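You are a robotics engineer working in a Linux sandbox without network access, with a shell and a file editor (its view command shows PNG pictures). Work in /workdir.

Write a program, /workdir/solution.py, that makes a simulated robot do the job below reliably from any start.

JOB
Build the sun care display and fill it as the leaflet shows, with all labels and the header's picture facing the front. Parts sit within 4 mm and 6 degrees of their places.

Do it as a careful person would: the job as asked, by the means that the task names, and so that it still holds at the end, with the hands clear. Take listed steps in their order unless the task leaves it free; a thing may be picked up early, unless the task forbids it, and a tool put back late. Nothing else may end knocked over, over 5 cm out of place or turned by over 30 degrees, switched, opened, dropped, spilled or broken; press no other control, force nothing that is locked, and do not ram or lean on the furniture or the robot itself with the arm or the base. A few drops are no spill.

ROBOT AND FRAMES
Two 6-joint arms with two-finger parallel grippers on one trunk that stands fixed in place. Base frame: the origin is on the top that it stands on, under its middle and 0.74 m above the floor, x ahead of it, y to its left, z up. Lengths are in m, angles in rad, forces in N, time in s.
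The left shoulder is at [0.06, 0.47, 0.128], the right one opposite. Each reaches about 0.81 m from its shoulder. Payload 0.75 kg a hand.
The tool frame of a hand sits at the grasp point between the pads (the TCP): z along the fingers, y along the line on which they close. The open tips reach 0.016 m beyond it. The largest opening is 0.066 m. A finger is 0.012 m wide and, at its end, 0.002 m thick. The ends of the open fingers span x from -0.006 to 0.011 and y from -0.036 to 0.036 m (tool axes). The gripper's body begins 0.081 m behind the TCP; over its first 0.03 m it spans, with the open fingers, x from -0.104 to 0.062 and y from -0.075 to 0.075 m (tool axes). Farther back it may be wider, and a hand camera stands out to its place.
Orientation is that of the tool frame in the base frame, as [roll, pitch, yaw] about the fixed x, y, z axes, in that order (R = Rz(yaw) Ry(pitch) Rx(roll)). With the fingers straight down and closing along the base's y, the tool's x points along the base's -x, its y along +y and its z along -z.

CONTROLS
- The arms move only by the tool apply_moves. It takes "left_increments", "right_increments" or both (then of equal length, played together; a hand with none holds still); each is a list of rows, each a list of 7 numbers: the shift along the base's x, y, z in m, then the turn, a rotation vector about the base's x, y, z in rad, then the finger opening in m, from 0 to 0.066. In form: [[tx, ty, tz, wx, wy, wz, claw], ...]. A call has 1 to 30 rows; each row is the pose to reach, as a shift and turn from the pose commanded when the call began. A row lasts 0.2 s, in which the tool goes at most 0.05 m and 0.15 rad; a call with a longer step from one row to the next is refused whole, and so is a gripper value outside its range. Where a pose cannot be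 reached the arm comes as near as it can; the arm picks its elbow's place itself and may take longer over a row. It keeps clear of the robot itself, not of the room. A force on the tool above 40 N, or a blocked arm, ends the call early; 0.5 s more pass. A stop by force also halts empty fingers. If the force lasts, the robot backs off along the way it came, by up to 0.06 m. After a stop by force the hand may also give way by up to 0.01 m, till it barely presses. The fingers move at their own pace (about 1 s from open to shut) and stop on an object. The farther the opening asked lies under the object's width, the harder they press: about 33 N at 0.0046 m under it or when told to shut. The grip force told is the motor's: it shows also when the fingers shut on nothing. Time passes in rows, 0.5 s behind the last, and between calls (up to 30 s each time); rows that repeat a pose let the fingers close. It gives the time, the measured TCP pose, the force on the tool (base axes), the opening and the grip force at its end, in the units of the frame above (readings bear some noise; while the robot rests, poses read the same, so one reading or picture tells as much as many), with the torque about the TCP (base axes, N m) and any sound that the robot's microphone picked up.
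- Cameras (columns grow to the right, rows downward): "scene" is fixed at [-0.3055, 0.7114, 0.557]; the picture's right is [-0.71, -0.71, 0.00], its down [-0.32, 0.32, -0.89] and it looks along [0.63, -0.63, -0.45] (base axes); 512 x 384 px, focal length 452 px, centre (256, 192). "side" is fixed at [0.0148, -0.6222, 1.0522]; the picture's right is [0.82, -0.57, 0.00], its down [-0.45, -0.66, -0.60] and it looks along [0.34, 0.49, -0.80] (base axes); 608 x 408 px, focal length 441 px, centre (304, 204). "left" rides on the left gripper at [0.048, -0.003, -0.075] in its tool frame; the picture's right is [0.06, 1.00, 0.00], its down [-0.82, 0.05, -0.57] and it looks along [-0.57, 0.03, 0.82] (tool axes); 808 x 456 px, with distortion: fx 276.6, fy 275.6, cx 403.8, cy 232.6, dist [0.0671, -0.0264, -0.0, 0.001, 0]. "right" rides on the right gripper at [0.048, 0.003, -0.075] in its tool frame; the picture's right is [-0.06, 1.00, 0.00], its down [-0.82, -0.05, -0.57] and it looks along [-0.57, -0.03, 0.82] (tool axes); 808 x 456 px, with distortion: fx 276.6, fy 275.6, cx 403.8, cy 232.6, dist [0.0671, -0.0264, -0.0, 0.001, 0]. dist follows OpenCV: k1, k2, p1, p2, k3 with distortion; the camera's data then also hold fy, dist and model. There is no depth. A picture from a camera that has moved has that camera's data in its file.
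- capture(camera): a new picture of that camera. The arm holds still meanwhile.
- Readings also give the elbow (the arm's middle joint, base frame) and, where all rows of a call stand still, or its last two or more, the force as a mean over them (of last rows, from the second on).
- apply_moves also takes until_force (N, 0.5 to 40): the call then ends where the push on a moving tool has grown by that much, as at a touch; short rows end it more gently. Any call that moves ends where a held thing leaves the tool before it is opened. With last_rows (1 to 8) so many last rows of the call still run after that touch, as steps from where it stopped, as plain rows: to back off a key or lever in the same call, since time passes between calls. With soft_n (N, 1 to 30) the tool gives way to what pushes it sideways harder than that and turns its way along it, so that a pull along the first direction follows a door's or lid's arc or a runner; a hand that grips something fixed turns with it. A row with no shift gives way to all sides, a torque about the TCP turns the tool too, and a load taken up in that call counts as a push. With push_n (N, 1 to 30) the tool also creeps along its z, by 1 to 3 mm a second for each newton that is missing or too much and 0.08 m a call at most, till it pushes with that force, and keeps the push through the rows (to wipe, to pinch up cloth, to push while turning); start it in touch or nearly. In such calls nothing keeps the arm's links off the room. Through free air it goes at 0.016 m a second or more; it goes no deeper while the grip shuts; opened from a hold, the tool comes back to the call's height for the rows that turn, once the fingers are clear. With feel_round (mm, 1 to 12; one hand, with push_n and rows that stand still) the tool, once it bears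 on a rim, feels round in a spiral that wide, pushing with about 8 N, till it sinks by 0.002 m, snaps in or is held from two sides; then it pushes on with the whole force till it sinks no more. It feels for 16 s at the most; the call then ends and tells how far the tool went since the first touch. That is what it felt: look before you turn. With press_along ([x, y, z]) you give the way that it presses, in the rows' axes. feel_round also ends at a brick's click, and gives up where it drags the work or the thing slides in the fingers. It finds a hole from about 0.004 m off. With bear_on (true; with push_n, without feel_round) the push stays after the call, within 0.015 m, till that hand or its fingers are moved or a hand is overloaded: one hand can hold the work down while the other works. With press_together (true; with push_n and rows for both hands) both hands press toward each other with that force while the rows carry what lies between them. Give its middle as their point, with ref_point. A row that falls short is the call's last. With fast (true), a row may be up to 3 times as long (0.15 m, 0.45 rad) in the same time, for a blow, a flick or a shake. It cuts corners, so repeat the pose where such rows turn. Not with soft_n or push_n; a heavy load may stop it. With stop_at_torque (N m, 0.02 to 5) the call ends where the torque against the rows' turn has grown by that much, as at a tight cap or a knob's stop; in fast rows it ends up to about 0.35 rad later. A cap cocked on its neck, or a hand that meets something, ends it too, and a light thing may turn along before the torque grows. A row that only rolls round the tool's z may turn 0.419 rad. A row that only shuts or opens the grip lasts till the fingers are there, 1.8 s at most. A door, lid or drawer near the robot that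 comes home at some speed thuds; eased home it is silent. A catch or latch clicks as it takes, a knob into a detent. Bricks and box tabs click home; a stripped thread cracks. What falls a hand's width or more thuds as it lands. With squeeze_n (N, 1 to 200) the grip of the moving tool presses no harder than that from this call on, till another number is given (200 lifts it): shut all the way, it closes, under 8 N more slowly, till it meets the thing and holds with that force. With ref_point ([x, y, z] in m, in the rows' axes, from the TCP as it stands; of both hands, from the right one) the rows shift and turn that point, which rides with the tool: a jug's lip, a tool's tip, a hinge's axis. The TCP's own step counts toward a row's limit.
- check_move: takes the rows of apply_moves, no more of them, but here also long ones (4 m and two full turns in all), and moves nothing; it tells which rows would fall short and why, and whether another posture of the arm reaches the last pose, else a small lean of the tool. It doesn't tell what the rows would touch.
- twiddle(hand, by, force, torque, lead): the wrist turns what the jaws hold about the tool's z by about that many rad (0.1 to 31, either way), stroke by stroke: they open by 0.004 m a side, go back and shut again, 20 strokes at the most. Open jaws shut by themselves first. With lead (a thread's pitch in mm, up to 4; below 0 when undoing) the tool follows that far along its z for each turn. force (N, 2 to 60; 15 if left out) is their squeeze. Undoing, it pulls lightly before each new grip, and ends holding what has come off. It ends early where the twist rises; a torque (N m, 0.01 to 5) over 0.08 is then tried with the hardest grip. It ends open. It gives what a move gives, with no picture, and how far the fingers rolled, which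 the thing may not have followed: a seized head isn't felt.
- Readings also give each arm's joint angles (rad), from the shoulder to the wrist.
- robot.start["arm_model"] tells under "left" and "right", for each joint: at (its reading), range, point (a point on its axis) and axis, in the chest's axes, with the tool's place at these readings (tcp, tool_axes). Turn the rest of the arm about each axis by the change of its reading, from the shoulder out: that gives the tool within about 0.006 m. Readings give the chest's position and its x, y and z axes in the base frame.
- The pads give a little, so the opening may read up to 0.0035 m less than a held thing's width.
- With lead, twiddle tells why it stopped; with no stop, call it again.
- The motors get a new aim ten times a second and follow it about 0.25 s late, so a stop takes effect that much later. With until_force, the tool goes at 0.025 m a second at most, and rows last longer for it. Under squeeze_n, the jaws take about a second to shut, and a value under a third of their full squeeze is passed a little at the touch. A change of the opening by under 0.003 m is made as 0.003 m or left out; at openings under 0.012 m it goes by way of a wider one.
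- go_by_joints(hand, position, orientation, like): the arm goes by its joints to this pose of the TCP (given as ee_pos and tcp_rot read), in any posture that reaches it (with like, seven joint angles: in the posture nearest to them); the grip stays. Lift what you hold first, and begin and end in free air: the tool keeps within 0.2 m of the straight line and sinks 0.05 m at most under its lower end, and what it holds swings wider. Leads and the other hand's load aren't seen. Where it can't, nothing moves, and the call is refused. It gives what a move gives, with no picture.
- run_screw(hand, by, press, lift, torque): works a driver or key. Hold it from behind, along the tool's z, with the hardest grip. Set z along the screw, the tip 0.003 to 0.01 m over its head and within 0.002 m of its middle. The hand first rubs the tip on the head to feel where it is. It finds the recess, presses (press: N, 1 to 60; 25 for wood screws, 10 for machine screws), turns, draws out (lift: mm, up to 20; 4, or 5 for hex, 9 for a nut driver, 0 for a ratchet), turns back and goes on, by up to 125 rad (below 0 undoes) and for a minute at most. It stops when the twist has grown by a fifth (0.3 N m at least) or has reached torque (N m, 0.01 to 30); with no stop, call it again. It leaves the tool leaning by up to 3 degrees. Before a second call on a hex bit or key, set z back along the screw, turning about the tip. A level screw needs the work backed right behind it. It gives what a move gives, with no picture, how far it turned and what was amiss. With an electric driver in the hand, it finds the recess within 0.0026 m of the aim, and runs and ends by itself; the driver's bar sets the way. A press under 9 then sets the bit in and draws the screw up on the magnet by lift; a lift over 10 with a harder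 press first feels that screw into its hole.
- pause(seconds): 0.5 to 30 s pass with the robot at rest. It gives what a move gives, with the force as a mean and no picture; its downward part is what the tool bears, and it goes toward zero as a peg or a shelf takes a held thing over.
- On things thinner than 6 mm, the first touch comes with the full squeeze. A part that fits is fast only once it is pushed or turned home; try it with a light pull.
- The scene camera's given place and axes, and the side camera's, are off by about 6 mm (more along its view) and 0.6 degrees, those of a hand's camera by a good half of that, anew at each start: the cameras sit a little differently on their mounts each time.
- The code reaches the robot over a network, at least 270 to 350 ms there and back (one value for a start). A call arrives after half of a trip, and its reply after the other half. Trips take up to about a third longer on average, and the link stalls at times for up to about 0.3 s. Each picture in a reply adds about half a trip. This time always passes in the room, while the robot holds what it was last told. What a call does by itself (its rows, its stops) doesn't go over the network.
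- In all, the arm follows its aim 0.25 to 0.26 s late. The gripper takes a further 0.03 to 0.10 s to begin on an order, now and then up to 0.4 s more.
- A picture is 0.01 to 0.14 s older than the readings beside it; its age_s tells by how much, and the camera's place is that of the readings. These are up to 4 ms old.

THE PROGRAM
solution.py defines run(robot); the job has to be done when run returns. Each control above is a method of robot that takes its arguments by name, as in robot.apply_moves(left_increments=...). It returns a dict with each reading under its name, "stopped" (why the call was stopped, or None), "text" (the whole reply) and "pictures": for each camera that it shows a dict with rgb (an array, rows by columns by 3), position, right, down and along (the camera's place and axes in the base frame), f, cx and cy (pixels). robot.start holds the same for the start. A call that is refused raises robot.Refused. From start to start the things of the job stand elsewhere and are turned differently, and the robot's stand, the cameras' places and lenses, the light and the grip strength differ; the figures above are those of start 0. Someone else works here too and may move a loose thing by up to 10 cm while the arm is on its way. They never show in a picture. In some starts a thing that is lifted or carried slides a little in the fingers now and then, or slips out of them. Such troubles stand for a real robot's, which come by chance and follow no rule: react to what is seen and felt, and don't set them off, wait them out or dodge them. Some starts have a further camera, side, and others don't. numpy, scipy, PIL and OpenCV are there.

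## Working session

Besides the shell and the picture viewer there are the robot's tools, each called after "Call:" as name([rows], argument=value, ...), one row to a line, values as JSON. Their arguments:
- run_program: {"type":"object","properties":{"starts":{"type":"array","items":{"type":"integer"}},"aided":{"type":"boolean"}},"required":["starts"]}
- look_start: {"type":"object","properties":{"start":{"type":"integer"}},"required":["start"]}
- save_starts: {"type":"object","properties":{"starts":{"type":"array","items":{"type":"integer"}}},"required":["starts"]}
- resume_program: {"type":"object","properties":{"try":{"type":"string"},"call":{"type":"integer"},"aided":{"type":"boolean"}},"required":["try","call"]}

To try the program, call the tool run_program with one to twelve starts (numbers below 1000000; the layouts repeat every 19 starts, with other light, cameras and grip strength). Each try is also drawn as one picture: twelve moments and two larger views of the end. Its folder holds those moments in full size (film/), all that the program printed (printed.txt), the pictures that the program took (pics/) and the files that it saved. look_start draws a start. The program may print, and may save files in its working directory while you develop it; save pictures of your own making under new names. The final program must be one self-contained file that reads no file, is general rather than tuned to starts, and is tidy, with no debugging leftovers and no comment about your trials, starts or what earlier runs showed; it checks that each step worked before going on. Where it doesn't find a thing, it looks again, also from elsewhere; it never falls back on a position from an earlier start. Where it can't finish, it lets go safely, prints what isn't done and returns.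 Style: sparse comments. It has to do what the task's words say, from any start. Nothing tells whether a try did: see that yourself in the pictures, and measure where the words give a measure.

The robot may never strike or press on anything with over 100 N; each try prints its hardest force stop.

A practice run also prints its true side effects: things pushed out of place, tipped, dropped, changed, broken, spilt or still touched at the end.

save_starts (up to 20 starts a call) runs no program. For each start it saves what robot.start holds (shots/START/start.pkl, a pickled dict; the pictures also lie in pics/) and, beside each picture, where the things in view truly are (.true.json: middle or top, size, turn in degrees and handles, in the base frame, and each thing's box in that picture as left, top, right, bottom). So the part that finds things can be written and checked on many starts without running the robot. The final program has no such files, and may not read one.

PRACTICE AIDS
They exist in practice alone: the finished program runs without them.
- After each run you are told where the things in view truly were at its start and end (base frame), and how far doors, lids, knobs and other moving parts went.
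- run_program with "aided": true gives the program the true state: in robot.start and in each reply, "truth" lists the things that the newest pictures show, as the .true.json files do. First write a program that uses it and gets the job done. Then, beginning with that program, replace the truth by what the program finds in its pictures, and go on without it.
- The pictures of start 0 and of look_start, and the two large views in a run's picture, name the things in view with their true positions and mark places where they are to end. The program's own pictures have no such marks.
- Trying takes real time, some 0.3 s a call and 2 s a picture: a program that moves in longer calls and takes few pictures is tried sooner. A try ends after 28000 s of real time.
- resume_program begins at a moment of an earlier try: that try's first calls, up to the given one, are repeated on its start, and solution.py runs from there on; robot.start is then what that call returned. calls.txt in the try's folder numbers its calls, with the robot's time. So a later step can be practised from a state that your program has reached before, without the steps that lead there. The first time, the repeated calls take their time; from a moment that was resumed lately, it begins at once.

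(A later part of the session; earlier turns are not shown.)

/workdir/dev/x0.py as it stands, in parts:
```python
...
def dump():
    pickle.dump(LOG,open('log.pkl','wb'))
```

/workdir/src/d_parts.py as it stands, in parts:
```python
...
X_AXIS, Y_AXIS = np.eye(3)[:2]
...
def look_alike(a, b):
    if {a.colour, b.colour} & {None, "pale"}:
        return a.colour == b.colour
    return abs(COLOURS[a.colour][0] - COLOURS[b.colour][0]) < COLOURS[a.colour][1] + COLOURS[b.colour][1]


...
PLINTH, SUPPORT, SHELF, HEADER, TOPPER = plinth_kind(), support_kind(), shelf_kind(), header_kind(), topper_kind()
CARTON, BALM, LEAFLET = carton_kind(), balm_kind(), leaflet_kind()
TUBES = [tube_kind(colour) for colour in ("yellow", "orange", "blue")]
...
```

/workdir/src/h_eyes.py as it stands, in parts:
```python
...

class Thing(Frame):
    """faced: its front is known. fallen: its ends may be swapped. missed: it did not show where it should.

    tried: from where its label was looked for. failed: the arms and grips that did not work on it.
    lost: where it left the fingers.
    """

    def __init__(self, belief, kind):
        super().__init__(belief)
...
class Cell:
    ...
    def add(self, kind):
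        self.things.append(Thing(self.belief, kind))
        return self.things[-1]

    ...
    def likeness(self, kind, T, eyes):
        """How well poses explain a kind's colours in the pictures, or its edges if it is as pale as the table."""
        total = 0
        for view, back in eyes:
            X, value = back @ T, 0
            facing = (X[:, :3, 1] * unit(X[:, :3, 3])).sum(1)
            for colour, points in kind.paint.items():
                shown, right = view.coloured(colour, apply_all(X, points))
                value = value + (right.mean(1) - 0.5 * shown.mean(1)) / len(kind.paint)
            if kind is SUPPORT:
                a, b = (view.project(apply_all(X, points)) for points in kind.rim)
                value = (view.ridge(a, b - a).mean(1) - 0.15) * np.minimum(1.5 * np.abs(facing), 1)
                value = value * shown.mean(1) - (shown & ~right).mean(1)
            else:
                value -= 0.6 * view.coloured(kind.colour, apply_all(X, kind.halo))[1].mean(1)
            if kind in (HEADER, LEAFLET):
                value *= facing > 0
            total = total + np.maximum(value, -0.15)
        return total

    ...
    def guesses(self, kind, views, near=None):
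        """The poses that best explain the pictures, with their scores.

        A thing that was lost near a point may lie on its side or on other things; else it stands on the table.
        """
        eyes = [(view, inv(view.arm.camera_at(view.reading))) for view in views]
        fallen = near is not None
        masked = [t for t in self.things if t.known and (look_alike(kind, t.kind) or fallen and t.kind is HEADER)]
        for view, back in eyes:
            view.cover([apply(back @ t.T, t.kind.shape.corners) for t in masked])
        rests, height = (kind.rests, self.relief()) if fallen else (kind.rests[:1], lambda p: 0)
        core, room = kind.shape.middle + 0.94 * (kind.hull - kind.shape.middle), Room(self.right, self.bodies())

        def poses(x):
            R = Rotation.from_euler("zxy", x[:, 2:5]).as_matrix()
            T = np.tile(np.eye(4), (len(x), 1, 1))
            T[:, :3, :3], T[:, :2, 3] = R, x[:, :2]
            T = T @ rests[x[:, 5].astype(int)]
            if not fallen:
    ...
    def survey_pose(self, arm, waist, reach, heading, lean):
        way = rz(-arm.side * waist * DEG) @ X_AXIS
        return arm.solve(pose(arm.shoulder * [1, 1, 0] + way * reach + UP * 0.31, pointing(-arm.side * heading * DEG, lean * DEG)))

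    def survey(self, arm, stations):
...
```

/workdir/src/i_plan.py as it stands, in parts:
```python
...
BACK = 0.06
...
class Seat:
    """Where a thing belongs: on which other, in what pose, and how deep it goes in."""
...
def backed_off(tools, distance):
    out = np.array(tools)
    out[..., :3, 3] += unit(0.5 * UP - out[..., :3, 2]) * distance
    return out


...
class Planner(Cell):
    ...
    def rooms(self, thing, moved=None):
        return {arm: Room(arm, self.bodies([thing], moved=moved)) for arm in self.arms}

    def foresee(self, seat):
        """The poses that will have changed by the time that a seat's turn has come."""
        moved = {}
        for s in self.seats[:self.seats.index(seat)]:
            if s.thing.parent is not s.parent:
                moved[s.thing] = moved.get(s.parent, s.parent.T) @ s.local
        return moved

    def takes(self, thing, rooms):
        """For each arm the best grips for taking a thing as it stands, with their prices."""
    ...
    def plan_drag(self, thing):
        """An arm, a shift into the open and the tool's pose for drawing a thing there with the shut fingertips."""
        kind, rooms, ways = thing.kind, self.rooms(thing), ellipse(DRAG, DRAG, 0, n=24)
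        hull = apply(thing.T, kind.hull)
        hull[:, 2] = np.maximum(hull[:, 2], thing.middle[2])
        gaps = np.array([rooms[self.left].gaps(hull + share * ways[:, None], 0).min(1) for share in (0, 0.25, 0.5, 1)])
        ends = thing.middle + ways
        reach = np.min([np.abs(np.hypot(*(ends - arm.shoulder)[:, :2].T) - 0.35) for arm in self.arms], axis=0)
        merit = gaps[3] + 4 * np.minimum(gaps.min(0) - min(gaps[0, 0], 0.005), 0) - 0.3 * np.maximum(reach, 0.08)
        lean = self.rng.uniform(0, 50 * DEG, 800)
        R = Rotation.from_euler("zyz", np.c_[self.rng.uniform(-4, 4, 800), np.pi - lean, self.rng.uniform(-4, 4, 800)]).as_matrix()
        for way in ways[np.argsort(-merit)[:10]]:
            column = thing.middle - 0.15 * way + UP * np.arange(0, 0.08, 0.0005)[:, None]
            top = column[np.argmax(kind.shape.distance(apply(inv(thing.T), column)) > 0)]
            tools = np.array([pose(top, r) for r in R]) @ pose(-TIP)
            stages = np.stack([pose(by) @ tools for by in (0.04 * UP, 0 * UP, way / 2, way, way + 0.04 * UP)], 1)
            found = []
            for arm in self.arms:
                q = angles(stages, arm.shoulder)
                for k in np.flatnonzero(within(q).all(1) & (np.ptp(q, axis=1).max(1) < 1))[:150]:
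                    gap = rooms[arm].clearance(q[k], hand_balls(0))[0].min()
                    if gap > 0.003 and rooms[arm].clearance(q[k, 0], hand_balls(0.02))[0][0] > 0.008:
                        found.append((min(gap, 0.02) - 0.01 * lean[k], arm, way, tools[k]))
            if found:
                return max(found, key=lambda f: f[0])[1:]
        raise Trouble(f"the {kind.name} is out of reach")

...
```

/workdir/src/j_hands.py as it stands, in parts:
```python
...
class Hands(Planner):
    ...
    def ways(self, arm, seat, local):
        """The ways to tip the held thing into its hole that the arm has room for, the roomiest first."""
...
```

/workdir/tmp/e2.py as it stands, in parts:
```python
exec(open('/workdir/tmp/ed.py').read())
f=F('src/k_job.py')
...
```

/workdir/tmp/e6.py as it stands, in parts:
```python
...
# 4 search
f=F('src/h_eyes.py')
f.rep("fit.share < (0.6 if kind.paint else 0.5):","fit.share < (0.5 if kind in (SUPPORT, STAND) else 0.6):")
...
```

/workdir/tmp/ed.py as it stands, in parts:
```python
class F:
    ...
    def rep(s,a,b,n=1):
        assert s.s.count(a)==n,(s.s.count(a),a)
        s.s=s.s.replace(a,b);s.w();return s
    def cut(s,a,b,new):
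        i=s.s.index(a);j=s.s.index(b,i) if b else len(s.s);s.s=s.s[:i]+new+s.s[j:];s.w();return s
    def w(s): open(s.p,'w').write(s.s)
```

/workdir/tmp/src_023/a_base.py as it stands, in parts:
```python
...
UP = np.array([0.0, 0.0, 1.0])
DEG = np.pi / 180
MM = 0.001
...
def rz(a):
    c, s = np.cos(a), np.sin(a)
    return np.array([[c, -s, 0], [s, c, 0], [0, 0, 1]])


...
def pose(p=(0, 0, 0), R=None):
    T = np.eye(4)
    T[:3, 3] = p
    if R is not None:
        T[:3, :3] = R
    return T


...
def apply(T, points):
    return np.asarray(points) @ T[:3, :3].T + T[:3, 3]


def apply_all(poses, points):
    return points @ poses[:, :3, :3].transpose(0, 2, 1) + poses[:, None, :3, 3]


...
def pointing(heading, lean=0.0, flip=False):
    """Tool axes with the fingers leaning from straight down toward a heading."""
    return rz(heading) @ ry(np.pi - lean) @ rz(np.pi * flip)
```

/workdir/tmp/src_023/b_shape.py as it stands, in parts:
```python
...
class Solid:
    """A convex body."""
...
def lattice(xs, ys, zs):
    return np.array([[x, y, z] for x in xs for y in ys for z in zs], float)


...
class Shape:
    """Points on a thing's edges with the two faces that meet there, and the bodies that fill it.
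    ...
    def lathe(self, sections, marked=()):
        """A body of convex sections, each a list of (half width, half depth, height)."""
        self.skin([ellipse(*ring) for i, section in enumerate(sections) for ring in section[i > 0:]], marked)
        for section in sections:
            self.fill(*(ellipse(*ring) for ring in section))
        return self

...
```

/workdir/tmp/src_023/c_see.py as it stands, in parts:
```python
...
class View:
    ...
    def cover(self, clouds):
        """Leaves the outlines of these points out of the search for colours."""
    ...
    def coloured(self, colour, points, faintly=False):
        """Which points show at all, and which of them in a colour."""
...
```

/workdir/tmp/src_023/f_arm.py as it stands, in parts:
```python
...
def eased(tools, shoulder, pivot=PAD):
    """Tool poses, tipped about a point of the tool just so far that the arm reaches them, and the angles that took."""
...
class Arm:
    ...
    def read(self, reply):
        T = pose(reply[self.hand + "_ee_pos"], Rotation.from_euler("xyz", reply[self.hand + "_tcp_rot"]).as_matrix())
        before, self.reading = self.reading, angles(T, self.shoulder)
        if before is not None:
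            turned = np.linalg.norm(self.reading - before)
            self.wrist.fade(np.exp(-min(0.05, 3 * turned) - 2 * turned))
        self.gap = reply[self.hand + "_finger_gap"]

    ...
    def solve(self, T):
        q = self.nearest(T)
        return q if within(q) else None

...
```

View /workdir/tmp/a.png

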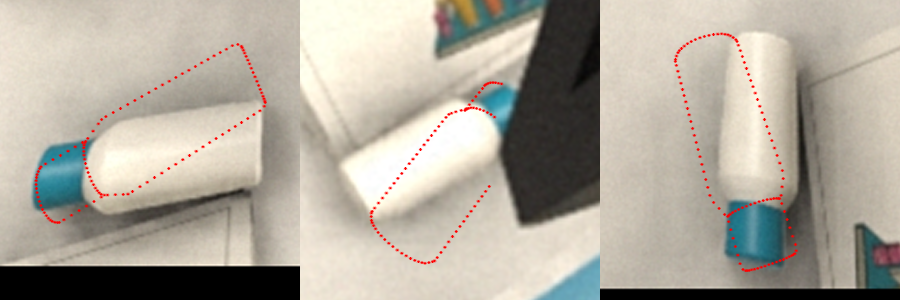

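```bash
cd /workdir && cat > tmp/e1.py <<'EOF'
exec(open('/workdir/tmp/ed.py').read())
f=F('src/h_eyes.py')
f.rep('''                value -= 0.6 * view.coloured(kind.colour, apply_all(X, kind.halo))[1].mean(1)
''','''                around = [view.coloured(c, apply_all(X, kind.halo))[1] for c in kind.paint if c in (kind.colour, "pale")]
                value -= 0.6 * np.mean(around, axis=2).min(0)
''')
f.rep('''        masked = [t for t in self.things if t.known and (look_alike(kind, t.kind) or fallen and t.kind is HEADER)]
        for view, back in eyes:
            view.cover([apply(back @ t.T, t.kind.shape.corners) for t in masked])
''','''        # Things of a like colour are left out, but not every time, since it may lie on one of them.
        alike = not fallen or len(views) < 4 or self.rng.random() < 0.5
        masked = [t for t in self.things if alike and look_alike(kind, t.kind) or fallen and t.kind is HEADER]
        for view, back in eyes:
            view.cover([apply(back @ t.T, t.kind.shape.corners) for t in masked if t.known])
''')
EOF
python3 tmp/e1.py; cat src/e_belief.py src/f_arm.py src/g_room.py
```

```text
# ---------------------------------------------------------------- what is where

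class Belief:
    """A Kalman filter over a tree of frames."""

    def __init__(self):
        self.frames, self.P = [], np.zeros((0, 0))

    def relate(self, base, frame):
        """A frame's pose as seen from another, and how it hangs on the state."""
        T = frame.T
        if base is None:
            return T, adjoint(inv(T)) @ frame.slopes()
        return inv(base.T) @ T, adjoint(inv(T)) @ (frame.slopes() - base.slopes())

    def doubt(self, base, frame):
        H = self.relate(base, frame)[1]
        return H @ self.P @ H.T

    def update(self, H, info, pull, floor=0.0):
        gain = self.P @ H.T @ np.linalg.inv(np.eye(len(H)) + info @ (H @ self.P @ H.T + floor))
        x = gain @ pull
        self.P -= gain @ info @ H @ self.P
        self.P = (self.P + self.P.T) / 2
        for frame in self.frames:
            frame.correct(x[frame.slot])

    def see(self, arm, frame, fit):
        seen, H = self.relate(arm.camera, frame)
        H = np.vstack([H, np.eye(len(self.P))[arm.lens.slot][:3]])
        self.update(H, fit.info, fit.pull - fit.info[:, :6] @ offset(fit.X, seen), np.pad(spread(0.1, 0.06), (0, 3)))

    def assume(self, base, frame, X, doubt):
        """Takes in that a frame has the pose X as seen from another."""
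        seen, H = self.relate(base, frame)
        info = np.linalg.inv(doubt)
        self.update(H, info, info @ offset(seen, X))


class Frame:
    """A pose relative to a parent frame, or to the robot's base if there is none."""

    def __init__(self, belief, parent=None, local=np.eye(4), doubt=spread(0.01, 0.01)):
        self.belief, self.slot = belief, slice(len(belief.P), len(belief.P) + 6)
        belief.frames.append(self)
        belief.P = np.pad(belief.P, (0, 6))
        self.put(parent, local, doubt)

    @property
    def T(self):
        return self.local if self.parent is None else self.parent.T @ self.local

    def own_slopes(self):
        return adjoint(self.T)

    def slopes(self):
        J, frame = np.zeros((6, len(self.belief.P))), self
        while frame is not None:
            J[:, frame.slot], frame = frame.own_slopes(), frame.parent
        return J

    def correct(self, x):
        self.local = self.local @ nudge(x)

    def put(self, parent, local, doubt):
        """Starts afresh, forgetting what was known of the pose."""
        self.parent, self.local = parent, local
        P = self.belief.P
        P[self.slot], P[:, self.slot] = 0, 0
        P[self.slot, self.slot] = doubt

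    def loosen(self, doubt):
        self.belief.P[self.slot, self.slot] += doubt

    def hang_on(self, parent):
        self.local, H = self.belief.relate(parent, self)
        F = np.eye(len(self.belief.P))
        F[self.slot] = H
        self.belief.P, self.parent = F @ self.belief.P @ F.T, parent


class Errors(Frame):
    """Six small unknown numbers."""

    def __init__(self, belief, deviations, parent=None):
        self.x, self.prior = np.zeros(6), np.diag(np.square(deviations))
        super().__init__(belief, parent, None, self.prior)

    def correct(self, x):
        self.x = self.x + x

    def fade(self, keep):
        self.x = self.x * keep
        self.belief.P[self.slot] *= keep
        self.belief.P[:, self.slot] *= keep
        self.loosen((1 - keep ** 2) * self.prior)


class JointErrors(Errors):
    """How far an arm's joints are from their readings. Its pose is the tool's."""

    def __init__(self, belief, arm, parent, degrees):
        self.arm = arm
        super().__init__(belief, np.array(degrees) * DEG, parent)

    @property
    def T(self):
        return self.arm.tool

    def own_slopes(self):
        T = frames(self.arm.q + np.vstack([np.zeros(6), np.eye(6) * 1e-5]), self.arm.shoulder)[0]
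        D = T[1:] @ inv(T[0]) / 1e-5
        return np.array([D[:, 0, 3], D[:, 1, 3], D[:, 2, 3], D[:, 2, 1], D[:, 0, 2], D[:, 1, 0]])


# ---------------------------------------------------------------- arms

SIDE = {"left": 1, "right": -1}
UPPER, ELBOW_OUT, FORE, HAND, STRETCH = 0.3, 0.0597, 0.2999, 0.1997, 0.6005
LOW = np.array([-1.3, -1.2, 0.42, -2.2, 0.25, -2.95])
HIGH = np.array([1.3, 1.18, 2.85, 2.2, 2.13, 2.95])
OPEN = 0.066
STILL = np.array([0.5, 0.6, 0.8, 1.5, 1.5, 3.0]) * 1e-3


def frames(q, shoulder):
    """Tool poses, elbows and wrists for rows of joint angles."""
    q = np.atleast_2d(q)
    c, s, zero = np.cos(q), np.sin(q), np.zeros(len(q))

    def about(axis, j):
        rows = ([c[:, j], zero, s[:, j], zero, zero + 1, zero, -s[:, j], zero, c[:, j]] if axis == "y" else
                [c[:, j], -s[:, j], zero, s[:, j], c[:, j], zero, zero, zero, zero + 1])
        return np.stack(rows, 1).reshape(-1, 3, 3)

    upper = about("z", 0) @ about("y", 1)
    fore = upper @ about("y", 2)
    elbow = shoulder + upper @ [ELBOW_OUT, 0, UPPER]
    wrist = elbow + fore[:, :, 2] * FORE
    T = np.tile(np.eye(4), (len(q), 1, 1))
    T[:, :3, :3] = fore @ about("z", 3) @ about("y", 4) @ about("z", 5)
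    T[:, :3, 3] = wrist + T[:, :3, 2] * HAND
    return T, elbow, wrist


def angles(T, shoulder):
    """Joint angles for tool poses, with the elbow up; NaN where out of reach."""
    w = T[..., :3, 3] - T[..., :3, 2] * HAND - shoulder
    waist, out = np.arctan2(w[..., 1], w[..., 0]), np.hypot(w[..., 0], w[..., 1])
    a, bend = np.hypot(ELBOW_OUT, UPPER), np.arctan2(ELBOW_OUT, UPPER)
    cos = (out ** 2 + w[..., 2] ** 2 - a * a - FORE ** 2) / (2 * a * FORE)
    e = np.arccos(np.where(np.abs(cos) <= 1, cos, np.nan))
    lift = np.arctan2(out, w[..., 2]) - np.arctan2(FORE * np.sin(e), a + FORE * np.cos(e)) - bend
    pitch = lift + e + bend
    c0, s0, c1, s1 = np.cos(waist), np.sin(waist), np.cos(pitch), np.sin(pitch)
    fore = np.stack([np.stack([c0 * c1, s0 * c1, -s1], -1), np.stack([-s0, c0, 0 * c0], -1),
                     np.stack([c0 * s1, s0 * s1, c1], -1)], -2)
    M = fore @ T[..., :3, :3]
    return np.stack([waist, lift, e + bend, np.arctan2(M[..., 1, 2], M[..., 0, 2]),
                     np.arccos(np.clip(M[..., 2, 2], -1, 1)), np.arctan2(M[..., 2, 1], -M[..., 2, 0])], -1)


def joint_slopes(q, shoulder):
    """How the joints turn as the tool shifts along the base's axes."""
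    T = frames(q, shoulder)[0][0]
    return np.nan_to_num(wrap(angles(np.array([shifted(T, MM * axis) for axis in np.eye(3)]), shoulder) - q)).T / MM


def within(q):
    return ((q >= LOW) & (q <= HIGH)).all(-1)


def eased(tools, shoulder, pivot=PAD):
    """Tool poses, tipped about a point of the tool just so far that the arm reaches them, and the angles that took."""
    out = np.array(tools).reshape(-1, 4, 4)
    centre = out[:, :3, :3] @ pivot + out[:, :3, 3]
    lever, home = out[:, :3, :3] @ (-UP * HAND - pivot), shoulder - centre
    a, b = np.linalg.norm(lever, axis=1), np.linalg.norm(home, axis=1)
    now, most = (np.arccos(np.clip(v / (a * b), -1, 1)) for v in ((lever * home).sum(1), (a * a + b * b - STRETCH ** 2) / 2))
    angle = np.maximum(now - most, 0)
    far = np.flatnonzero(angle)
    if len(far):
        turns = Rotation.from_rotvec(unit(np.cross(lever[far], home[far])) * angle[far, None])
        out[far, :3, :3] = turns.as_matrix() @ out[far, :3, :3]
    out[:, :3, 3] = centre - out[:, :3, :3] @ pivot
    return out.reshape(np.shape(tools)), angle.reshape(np.shape(tools)[:-2])


class Arm:
    """One arm, steered in its joints so that their sag and friction can be made up for."""

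    def __init__(self, robot, hand, belief):
        self.robot, self.hand, self.side = robot, hand, SIDE[hand]
        self.shoulder = np.array(robot.start["arm_model"][hand]["point"][1]) + robot.start["chest position"]
        self.bias = JointErrors(belief, self, None, [0.8, 0.6, 0.8, 1.8, 1.8, 2.5])
        self.wrist = JointErrors(belief, self, self.bias, [0.06, 0.07, 0.07, 0.12, 0.12, 0.12])
        self.camera = Frame(belief, self.wrist, MOUNT[hand], spread(3.5, 0.35))
        self.lens = Errors(belief, [0.007, 1, 1, 0, 0, 0])
        self.reading, self.sample, self.other = None, None, None
        self.aim, self.anchored, self.jaw, self.load, self.grip = None, False, OPEN, None, None
        self.way = np.zeros(6)
        self.drag = np.array([2.7, 18.5, 8.0, 3.0, 4.6, 3.0]) * 1e-3
        self.droop = np.array([0, 4.0, -2.3, 0, 0.9, 0]) * 1e-3
        self.read(robot.start)

    def read(self, reply):
        T = pose(reply[self.hand + "_ee_pos"], Rotation.from_euler("xyz", reply[self.hand + "_tcp_rot"]).as_matrix())
        before, self.reading = self.reading, angles(T, self.shoulder)
        if before is not None:
            turned = np.linalg.norm(self.reading - before)
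            self.wrist.fade(np.exp(-min(0.05, 3 * turned) - 2 * turned))
        self.gap = reply[self.hand + "_finger_gap"]

    def call(self, control, **arguments):
        try:
            reply = getattr(self.robot, control)(**arguments)
        except self.robot.Refused as refusal:
            raise Trouble(f"a move was refused: {refusal}")
        self.read(reply)
        self.other.read(reply)
        return reply

    @property
    def error(self):
        return self.bias.x + self.wrist.x

    @property
    def q(self):
        return self.reading + self.error

    @property
    def tool(self):
        return self.pose_at(self.q)

    @property
    def holding(self):
        return self.load is not None and self.gap > 0.0007

    def pose_at(self, q):
        return frames(q, self.shoulder)[0][0]

    def camera_at(self, reading):
        return self.pose_at(reading + self.bias.x) @ self.camera.local

    def nearest(self, T):
        """Joint angles for a tool pose, which may lean a little if it is too far out."""
        T, angle = eased(T, self.shoulder, self.load.local[:3, 3] if self.load else PAD)
        return angles(T, self.shoulder) * (1 if angle < 0.3 else np.nan)

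    def solve(self, T):
        q = self.nearest(T)
        return q if within(q) else None

    def command(self, q, way):
        """What to ask of the joints so that they come to rest at q when turning these ways."""
        T, elbow, wrist = (v[0] for v in frames(q, self.shoulder))
        out = np.array([np.cos(q[0]), np.sin(q[0]), 0])
        e, w, t = ((p - self.shoulder) @ out for p in (elbow, wrist, T[:3, 3]))
        weight = 3.9 * e + 4.4 * (e + w) + 3.9 * (w + t), 4.4 * (w - e) + 3.9 * (w + t - 2 * e)
        sag = np.array([0, 2.5 * weight[0], 2.4 * weight[1], 0, 0, 0]) * 1e-3 + self.droop
        drag = self.drag * [1, 0.5 + 0.072 * weight[0], 1, 1, 1, 1]
        return q - self.error - sag + drag * way

    def anchor(self):
        """Makes the commanded pose known, leaving the arm where it is. Where that is refused, a guess has to do."""
        if self.anchored:
            return
        self.way, self.aim = np.zeros(6), self.command(self.q, 0)
        T, like = self.pose_at(self.aim), np.insert(self.aim * [-self.side, 1, 1, -self.side, 1, -self.side], 2, 0)
        with suppress(Trouble):
            self.call("go_by_joints", hand=self.hand, position=T[:3, 3].tolist(), like=like.tolist(),
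                      orientation=Rotation.from_matrix(T[:3, :3]).as_euler("xyz").tolist())
            self.anchored = True

    def play(self, aims, jaw=None, **options):
        """Runs joint commands as rows. Returns why they were cut short, or None."""
        self.jaw = self.jaw if jaw is None else float(np.clip(jaw, 0, OPEN))
        rows, last = [], self.aim
        for aim in aims:
            step = offset(self.pose_at(last), self.pose_at(aim))
            n = int(max(np.linalg.norm(step[:3]) / 0.047, np.linalg.norm(step[3:]) / 0.143)) + 1
            rows += [last + (aim - last) * (k + 1) / n for k in range(n)]
            last = aim
        for first in range(0, len(rows), 30):
            part, start = rows[first:first + 30], self.pose_at(self.aim)
            moves = [[*map(float, T[:3, 3] - start[:3, 3]), *map(float, turn_of(T @ inv(start))), self.jaw]
                     for T in frames(part, self.shoulder)[0]]
            reply = self.call("apply_moves", **{self.hand + "_increments": moves}, **options)
            self.aim = part[-1]
            if reply["stopped"] or "out of reach" in reply["text"]:
                self.anchored = False
                self.anchor()
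                return reply["stopped"] or "out of reach"
        return None

    def follow(self, path, speed=1.0, jaw=None, free=True):
        """Goes through joint waypoints, easing in and out.

        A free move ends with the command in the middle of the friction, where the joints do not creep,
        and teaches their droop and drag.
        """
        self.anchor()
        speed = np.repeat(np.broadcast_to(speed, len(path)), 8)
        path = np.vstack([self.q, path])
        fine = np.vstack([np.linspace(a, b, 8, endpoint=False) for a, b in zip(path, path[1:])] + [path[-1]])
        T = frames(fine, self.shoulder)[0]
        shift = np.linalg.norm(np.diff(T[:, :3, 3], axis=0), axis=1)
        angle = Rotation.from_matrix(T[1:, :3, :3] @ T[:-1, :3, :3].transpose(0, 2, 1)).magnitude()
        length = np.r_[0, np.cumsum(np.maximum(shift / 0.04, angle / 0.13) / speed + 1e-9)]
        n = int(np.ceil(length[-1])) + 2
        pace = np.minimum(1, np.minimum(np.arange(n) + 0.7, np.arange(n)[::-1] + 0.35) / 2)
        marks = np.cumsum(pace) / pace.sum() * length[-1]
        rows = np.vstack([self.q, np.stack([np.interp(marks, length, fine[:, j]) for j in range(6)], 1)])
        aims = []
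        for k in range(1, n + 1):
            coming = rows[min(k + 2, n)] - rows[max(min(k - 1, n - 4), 0)]
            self.way = np.where(np.abs(coming) > STILL, np.sign(coming), self.way)
            if k == 1:
                aims.append((self.aim + self.command(rows[0], self.way)) / 2)
            aims.append(self.command(rows[k], self.way))
        stopped = self.play(aims + [aims[-1], aims[-1], self.command(rows[-1], 0)] * free, jaw)
        if free and not stopped:
            miss = np.clip(aims[-1] - self.command(self.q, self.way), -0.006, 0.006)
            miss *= (rows[-1] - rows[max(n - 6, 0)]) * self.way > 0.01
            self.droop -= 0.1 * miss
            self.drag = np.maximum(self.drag + 0.04 * miss * self.way, 0)
            self.way = np.zeros(6)
        return stopped

    def line(self, *poses, speed=0.4, jaw=None, free=True):
        """Goes straight from one tool pose to the next."""
        path = []
        for start, end in zip((self.tool, *poses), poses):
            step = offset(start, end)
            n = int(np.linalg.norm(step[:3]) / 0.015 + np.linalg.norm(step[3:]) / 0.1) + 1
            path += [self.nearest(between(start, end, (k + 1) / n)) for k in range(n)]
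        if np.isnan(path).any() or np.abs(np.diff([self.q, *path], axis=0)).max() > 1:
            raise Trouble("the way is out of reach")
        stopped = self.follow(path, speed, jaw, free)
        if stopped:
            raise Trouble("the arm stopped: " + stopped)

    def settle(self, T, point, tolerance, tries=2):
        """Corrects till a point of the tool is within a tolerance (mm, base axes) of its place under T."""
        for _ in range(tries):
            if (np.abs(apply(T, point) - apply(self.tool, point)) < np.array(tolerance) * MM).all():
                return
            self.line(T, speed=0.1)

    def set_jaw(self, jaw, **options):
        self.anchor()
        return self.play([self.aim], jaw, **options)

    def view(self, picture):
        view = View(picture, self.lens.x)
        view.arm, view.reading = self, self.reading
        mask_fingers(view, self.camera.local, self.gap)
        return view

    def look(self):
        return self.view(self.robot.capture(camera=self.hand)["pictures"][self.hand])


# ---------------------------------------------------------------- keeping clear

# x, y, z and radius in mm; for a finger y counts outward from its pad
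FINGER = np.array([(1.5, 1, 13, 2.5), (6.5, 1, 13, 2.5), (-1.5, 2.5, 6, 3.5), (8.5, 2.5, 6, 3.5), (-4, 4.5, -4, 4.5),
                   (10, 4.5, -4, 4.5), (-8, 7.5, -16, 6.5), (12, 7.5, -16, 6.5), (-13, 11, -30, 8.5), (15, 11, -30, 8.5),
                   (-18, 15, -46, 11), (17, 15, -46, 11), (-13, 17, -66, 14), (8, 17, -66, 14)]) * MM
BODY = np.array([(x, y, -96, 18) for x in (-19, 9) for y in (-60, -30, 0, 30, 60)]
                + [(x, y, -124, 26) for x in (-80, -103) for y in (-13, 13)]
                + [(47, 0, -88, 16), (28, 0, -93, 14), (-50, 0, -128, 20), (-8, 0, -122, 32), (0, 0, -165, 36), (0, 0, -200, 38)]) * MM
BODY_SOLIDS = [Solid(lattice(*sides) * MM) for sides in (
    ((-35, 25), (-77, 77), (-105, -78)), ((20, 62), (-10, 10), (-100, -75)),
    ((-127, -30), (-35, 35), (-147, -100)), ((-40, 30), (-30, 30), (-230, -100)))]
FIXED = [Solid(np.vstack([ellipse(r, r, z, x, y, 12) for r, z, x, y in rings]) * MM) for rings in (
    [(56, 0, 0, 0), (56, 45, 0, 0), (46, 80, 15, -5)], [(42, 50, 25, -10), (42, 700, -187, -10)])]
FEET = [Solid(np.vstack([ellipse(r, r, z, n=12) for r, z in rings]) * MM) for rings in (
    [(120, 0), (120, 80)], [(90, 0), (90, 150), (60, 180)])]
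# An empty hand travels above the things on the table; a load is carried low, in case it slips.
TRAVEL, CARRY = 0.135, 0.035


def hand_balls(gap):
    fingers = [(FINGER + [0, gap / 2, 0, 0]) * [1, s, 1, 1] for s in (-1, 1)]
    return np.vstack(fingers + [BODY])


def arm_bodies(arm, q=None):
    """An arm as (pose, solids), as it stands or at other joint angles."""
    q = arm.q if q is None else q
    T, elbow, wrist = (v[0] for v in frames(q, arm.shoulder))
    finger = np.vstack([lattice((-1, 9), (0, 2), [16]), lattice((-32, 30), (6, 28), [-52]), lattice((-26, 20), (6, 30), [-78])])
    fingers = [Solid((finger * MM + [0, arm.gap / 2, 0]) * [1, s, 1]) for s in (-1, 1)]
    cube = lattice(*[(-0.036, 0.036)] * 3) @ rz(q[0]).T
    bend = elbow - rz(q[0]) @ ry(q[1]) @ X_AXIS * ELBOW_OUT
    links = [Solid(np.vstack([a + cube, b + cube])) for a, b in ((arm.shoulder, bend), (bend, elbow), (elbow, wrist))]
    return [(T, fingers + BODY_SOLIDS), (np.eye(4), links)]


class Room:
    """What an arm has to keep clear of: bodies given as (pose, solids), the table and itself."""

    REACH = 0.06

    def __init__(self, arm, bodies):
        self.arm, self.solids = arm, []
        for T, solids in bodies:
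            for solid in solids:
                corners = apply(T, solid.corners)
                self.solids.append((corners.min(0), corners.max(0), (solid.planes @ inv(T)).T))

    def gaps(self, points, radii):
        """How far balls are from the bodies."""
        flat, radii = points.reshape(-1, 3), np.broadcast_to(radii, points.shape[:-1]).ravel()
        axes, reach = flat.T.copy(), radii + self.REACH
        above, below = axes + reach, axes - reach
        gaps = np.full(len(flat), self.REACH)
        for low, high, planes in self.solids:
            near = np.flatnonzero((below[2] < high[2]) & (above[1] > low[1]) & (below[1] < high[1])
                                  & (above[0] > low[0]) & (below[0] < high[0]) & (above[2] > low[2]))
            if len(near):
                gaps[near] = np.minimum(gaps[near], (flat[near] @ planes[:3] + planes[3]).max(1) - radii[near])
        return gaps.reshape(points.shape[:-1])

    def clearance(self, q, balls):
        """For rows of joint angles: the least gap, the height of the hand's lowest point, and the tool poses."""
        T, elbow, wrist = frames(q, self.arm.shoulder)
        points = apply_all(T, balls[:, :3])
        forearm = elbow[:, None] + np.linspace(0, 0.82, 6)[:, None] * (wrist - elbow)[:, None]
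        gap = self.gaps(np.concatenate([points, forearm], 1), np.r_[balls[:, 3], np.full(6, 0.037)]).min(1)
        upper, away = elbow - self.arm.shoulder, points - self.arm.shoulder
        along = np.clip((away * upper[:, None]).sum(2) / (upper * upper).sum(1)[:, None], 0, 1)
        own = np.linalg.norm(away - along[..., None] * upper[:, None], axis=2) - balls[:, 3] - 0.04
        outward = 0.3 * (1.11 - self.arm.side * np.atleast_2d(q)[:, 0])
        return np.min([gap, own.min(1), outward], axis=0), (points[..., 2] - balls[:, 3]).min(1), T

    def route(self, goal, balls, up=None):
        """Joint waypoints to a goal that keep well clear, with a speed for each; None if there are none."""
        start, rng, height = self.arm.q, np.random.default_rng(0), TRAVEL if up is None else CARRY
        share = (1 - np.cos(np.linspace(0, np.pi, 30))) / 2
        knots = np.array([0, 0.06, 0.3, 0.7, 0.94, 1])
        hats = np.stack([np.interp(share, knots, row) for row in np.eye(6)[1:-1]], 1)
        ends = [self.clearance(q, balls) for q in (start, goal)]
        first, last = (min(gap[0], low[0]) for gap, low, _ in ends)
        tilt = 0 if up is None else max(np.arccos(np.clip(T[0, 2, :3] @ up, -1, 1)) for _, _, T in ends)

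        def judge(bends):
            paths = start + share[:, None] * (goal - start) + hats @ bends
            paths[:, 1:-1] = np.clip(paths[:, 1:-1], LOW, HIGH)
            gap, low, T = (v.reshape(paths.shape[:2] + v.shape[1:]) for v in self.clearance(paths.reshape(-1, 6), balls))
            move = np.diff(T, axis=1)
            shift = np.linalg.norm(move[..., :3, 3], axis=2)
            step = shift + 0.08 * np.linalg.norm(move[..., :3, :3], axis=(2, 3))
            gone = np.pad(np.cumsum(step, 1), ((0, 0), (1, 0)))
            needed = np.minimum(0.014, np.minimum(first + 0.12 * gone, last + 0.12 * (gone[:, -1:] - gone))) - 0.0015
            short = np.maximum(needed - np.minimum(gap, low), 0).max(1)
            price = 1 + 12 * np.maximum(1 - gap / 0.05, 0) ** 2
            if up is not None:
                price += 6 * np.maximum(np.arccos(np.clip(T[..., 2, :3] @ up, -1, 1)) - tilt, 0) ** 2
                price += 30 * np.maximum(low - CARRY, 0)
            sweep = np.linalg.norm(move[..., :2, 3], axis=2) + 0.5 * (step - shift)
            cost = ((price[:, 1:] + price[:, :-1]) / 2 * step + 25 * np.clip(1 - low[:, 1:] / height, 0, 0.4) * sweep).sum(1)
            return cost + 300 * short + 3 * (short > 0), short, paths, np.minimum(gap, low)

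        def bend(share, rise, straight):
            q = start + share * (goal - start)
            T = self.arm.pose_at(q)
            line = (1 - share) * ends[0][2][0, :3, 3] + share * ends[1][2][0, :3, 3]
            bent = self.arm.solve(shifted(T, UP * rise + (line - T[:3, 3]) * straight))
            return bent - q if bent is not None else np.array([0, -2.0, 0.6, 0, 1.0, 0]) * rise

        pool = [np.zeros((4, 6))]
        for a, b in ((a, b) for a in (0.015, 0.05, 0.11, 0.2) for b in (0.015, 0.05, 0.11, 0.2)):
            rises = a, 0.7 * a + 0.3 * b, 0.3 * a + 0.7 * b, b
            pool.append([bend(s, rise, 1) for s, rise in zip(knots[1:], rises)])
            up0, up1, way = bend(0, a, 0), bend(1, b, 0), goal - start
            pool.append([up0 - 0.06 * way, 0.7 * up0 + 0.3 * up1, 0.3 * up0 + 0.7 * up1, up1 + 0.06 * way])
        slopes = np.array([joint_slopes(start + s * (goal - start), self.arm.shoulder) for s in knots[1:-1]])
        pool, size, n = np.array(pool), 0.25, 60
        for turns in range(24):
            cost, short, paths, gap = judge(pool)
            order = np.argsort(cost)
            best = order[0]
            if short[best] == 0 and (turns >= (4 if up is None else 20) or gap[best].min() > 0.045 and not pool[best].any()):
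                return paths[best], np.interp(gap[best], [0.005, 0.045], [0.25, 1.0])
            noise = rng.normal(size=(n, 4, 6)) * (rng.random((n, 4, 1)) < 0.5)
            noise += rng.normal(size=(n, 1, 6)) * [[0.2], [0.7], [0.7], [0.2]]
            noise[::2] = np.clip(np.einsum("kij,nkj->nki", slopes, 0.3 * noise[::2, :, :3]), -2, 2)
            children = pool[order[rng.integers(0, 4, n)]] + noise * size * rng.random((n, 1, 1)) ** 2
            pool = np.vstack([pool[order[:4]], children])
            size *= 1.08 if short[best] else 0.75 if up is None else 0.95
        return None
```

```bash
cd /workdir && awk 'length>125 {print FILENAME":"FNR":"length": "$0}' src/*.py; python3 -m pyflakes --version 2>&1 | head -1
```

```text
src/d_parts.py:153:127:     shape = Shape().lathe([[(r, r, z) for r, z in ((11.2, 0), (11.7, 1), (11.7, 40), (11.9, 42), (11.9, 69.3), (10.9, 70.3))]])
src/g_room.py:9:135:                 + [(47, 0, -88, 16), (28, 0, -93, 14), (-50, 0, -128, 20), (-8, 0, -122, 32), (0, 0, -165, 36), (0, 0, -200, 38)]) * MM
src/g_room.py:30:128:     finger = np.vstack([lattice((-1, 9), (0, 2), [16]), lattice((-32, 30), (6, 28), [-52]), lattice((-26, 20), (6, 30), [-78])])
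src/h_eyes.py:10:134: SURVEY = {"left": [(62, 0.40, 35, 12), (68, 0.36, 95, 5), (45, 0.42, 5, 10), (50, 0.20, 60, 0), (25, 0.17, 5, 0), (55, 0.33, -45, 0)],
src/h_eyes.py:61:134:         return 5 * fresh + (3 * np.minimum(np.hypot(*ways[:, :2].T), 0.8) if kind.round else 4 * np.minimum(np.abs(ways[:, 1]), 0.75))
src/h_eyes.py:248:130:         seen, model = (v - (v * w).sum((1, 2), keepdims=True) / (4 * w.sum(2, keepdims=True) + 1e-9) for v in (seen, model[None]))
src/h_eyes.py:408:131:         return arm.solve(pose(arm.shoulder * [1, 1, 0] + way * reach + UP * 0.31, pointing(-arm.side * heading * DEG, lean * DEG)))
src/i_plan.py:68:126:     stages, strain = eased(np.stack([tools, *lifted, *(backed_off(tools, BACK * s) for s in (0.3, 0.6, 1))], 1), arm.shoulder)
src/i_plan.py:110:129:         self.seats += [Seat(add(kind), plinth, (x, -44, 14), 12) for kind, x in zip(TUBES + [BALM] * 2, (-62, 0, 62, -122, 122))]
src/i_plan.py:205:131:         R = Rotation.from_euler("zyz", np.c_[self.rng.uniform(-4, 4, 800), np.pi - lean, self.rng.uniform(-4, 4, 800)]).as_matrix()
src/i_plan.py:224:126:         now, then = (min(price.min(initial=99) for _, price in self.takes(seat.thing, self.rooms(seat.thing, moved)).values())
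src/k_job.py:113:132:                 if isinstance(error, NoGrip) and not thing.held and not thing.depth and (thing.kind is SHELF or not thing.standing):
python3.13: No module named pyflakes
```

```bash
cd /workdir && cat > tmp/e1.py <<'EOF'
exec(open('/workdir/tmp/ed.py').read())
f=F('src/d_parts.py')
f.rep('''    shape = Shape().lathe([[(r, r, z) for r, z in ((11.2, 0), (11.7, 1), (11.7, 40), (11.9, 42), (11.9, 69.3), (10.9, 70.3))]])
''','''    profile = (11.2, 0), (11.7, 1), (11.7, 40), (11.9, 42), (11.9, 69.3), (10.9, 70.3)
    shape = Shape().lathe([[(r, r, z) for r, z in profile]])
''')
f=F('src/g_room.py')
f.rep('''(-50, 0, -128, 20), (-8, 0, -122, 32), (0, 0, -165, 36), (0, 0, -200, 38)]) * MM''','''(-50, 0, -128, 20), (-8, 0, -122, 32)]
                + [(0, 0, -165, 36), (0, 0, -200, 38)]) * MM''')
f.rep('''    finger = np.vstack([lattice((-1, 9), (0, 2), [16]), lattice((-32, 30), (6, 28), [-52]), lattice((-26, 20), (6, 30), [-78])])
    fingers = [Solid((finger * MM + [0, arm.gap / 2, 0]) * [1, s, 1]) for s in (-1, 1)]
''','''    fingers = [Solid((FINGER_CORNERS + [0, arm.gap / 2, 0]) * [1, s, 1]) for s in (-1, 1)]
''')
f.rep('''BODY_SOLIDS = [''','''FINGER_CORNERS = np.vstack([lattice(*sides) * MM for sides in (
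    ((-1, 9), (0, 2), [16]), ((-32, 30), (6, 28), [-52]), ((-26, 20), (6, 30), [-78]))])
BODY_SOLIDS = [''')
f=F('src/h_eyes.py')
f.cut('''SURVEY = {"left"''','''class Thing(Frame):''','''STATIONS = [(62, 0.40, 35, 12), (68, 0.36, 95, 5), (45, 0.42, 5, 10), (50, 0.20, 60, 0), (25, 0.17, 5, 0)]
''') if 0 else None
f.rep('''SURVEY = {"left": [(62, 0.40, 35, 12), (68, 0.36, 95, 5), (45, 0.42, 5, 10), (50, 0.20, 60, 0), (25, 0.17, 5, 0), (55, 0.33, -45, 0)],
''','''SURVEY = {"left": [(62, 0.40, 35, 12), (68, 0.36, 95, 5), (45, 0.42, 5, 10), (50, 0.20, 60, 0), (25, 0.17, 5, 0),
                   (55, 0.33, -45, 0)],
''')
f.rep('''        return 5 * fresh + (3 * np.minimum(np.hypot(*ways[:, :2].T), 0.8) if kind.round else 4 * np.minimum(np.abs(ways[:, 1]), 0.75))
''','''        square = 3 * np.minimum(np.hypot(*ways[:, :2].T), 0.8) if kind.round else 4 * np.minimum(np.abs(ways[:, 1]), 0.75)
        return 5 * fresh + square
''')
f.rep('''        seen, model = (v - (v * w).sum((1, 2), keepdims=True) / (4 * w.sum(2, keepdims=True) + 1e-9) for v in (seen, model[None]))
''','''        total = 4 * w.sum(2, keepdims=True) + 1e-9
        seen, model = (v - (v * w).sum((1, 2), keepdims=True) / total for v in (seen, model[None]))
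''')
f.rep('''        way = rz(-arm.side * waist * DEG) @ X_AXIS
        return arm.solve(pose(arm.shoulder * [1, 1, 0] + way * reach + UP * 0.31, pointing(-arm.side * heading * DEG, lean * DEG)))
''','''        spot = arm.shoulder * [1, 1, 0] + rz(-arm.side * waist * DEG) @ X_AXIS * reach + UP * 0.31
        return arm.solve(pose(spot, pointing(-arm.side * heading * DEG, lean * DEG)))
''')
f=F('src/i_plan.py')
f.rep('''    stages, strain = eased(np.stack([tools, *lifted, *(backed_off(tools, BACK * s) for s in (0.3, 0.6, 1))], 1), arm.shoulder)
''','''    backed = [backed_off(tools, BACK * share) for share in (0.3, 0.6, 1)]
    stages, strain = eased(np.stack([tools, *lifted, *backed], 1), arm.shoulder)
''')
f.rep('''        self.seats += [Seat(add(kind), plinth, (x, -44, 14), 12) for kind, x in zip(TUBES + [BALM] * 2, (-62, 0, 62, -122, 122))]
''','''        self.seats += [Seat(add(kind), plinth, (x, -44, 14), 12) for kind, x in zip(TUBES, (-62, 0, 62))]
        self.seats += [Seat(add(BALM), plinth, (x, -44, 14), 12) for x in (-122, 122)]
''')
f.rep('''        lean = self.rng.uniform(0, 50 * DEG, 800)
        R = Rotation.from_euler("zyz", np.c_[self.rng.uniform(-4, 4, 800), np.pi - lean, self.rng.uniform(-4, 4, 800)]).as_matrix()
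''','''        roll, lean, heading = self.rng.random((3, 800)) * [[360], [50], [360]] * DEG
        R = Rotation.from_euler("zyz", np.c_[roll, np.pi - lean, heading]).as_matrix()
''')
f.rep('''        now, then = (min(price.min(initial=99) for _, price in self.takes(seat.thing, self.rooms(seat.thing, moved)).values())
                     for moved in (None, self.foresee(seat)))
''','''        options = (self.takes(seat.thing, self.rooms(seat.thing, moved)) for moved in (None, self.foresee(seat)))
        now, then = (min(price.min(initial=99) for _, price in takes.values()) for takes in options)
''')
f=F('src/k_job.py')
f.rep('''                if isinstance(error, NoGrip) and not thing.held and not thing.depth and (thing.kind is SHELF or not thing.standing):
''','''                loose = not thing.held and not thing.depth
                if isinstance(error, NoGrip) and loose and (thing.kind is SHELF or not thing.standing):
''')
EOF
python3 tmp/e1.py; awk 'length>125 {print FILENAME":"FNR":"length}' src/*.py
python3 - <<'EOF'
import json
d={"44":[[0,0.6],[7,0.85],[11,0.5]],"45":[[1,0.8],[6,0.45],[8,0.85]],"46":[[2,0.5],[4,0.75],[10,0.8]],"47":[[2,0.2],[7,0.75],[9,0.85]],
"48":[[0,0.3],[5,0.8],[12,0.85]],"49":[[1,0.55],[6,0.8],[9,0.3]],"50":[[2,0.7],[6,0.3],[8,0.4]],"51":[[3,0.4]],"52":[[2,0.35],[7,0.9],[10,0.3]],
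"53":[[1,0.3],[4,0.4],[6,0.6]],"54":[[2,0.6],[0,0.85],[9,0.6]],"55":[[2,0.85],[5,0.45],[11,0.8]]}
json.dump({"drop":d,"lean":{"44":7,"48":-7,"53":6}},open('tmp/cfg.json','w'))
EOF
./build.sh dev/tail.py; timeout 400 python3 dev/dry.py 3 2>&1 | tail -5 | cut -c1-200
```

```text
3 786s p196 cpu59 sup:Lw56 sup:L she:R hea:R top:L gre:R car:Rw60 whi:R yel:R ora:R blu:R lip:L lip:R
```

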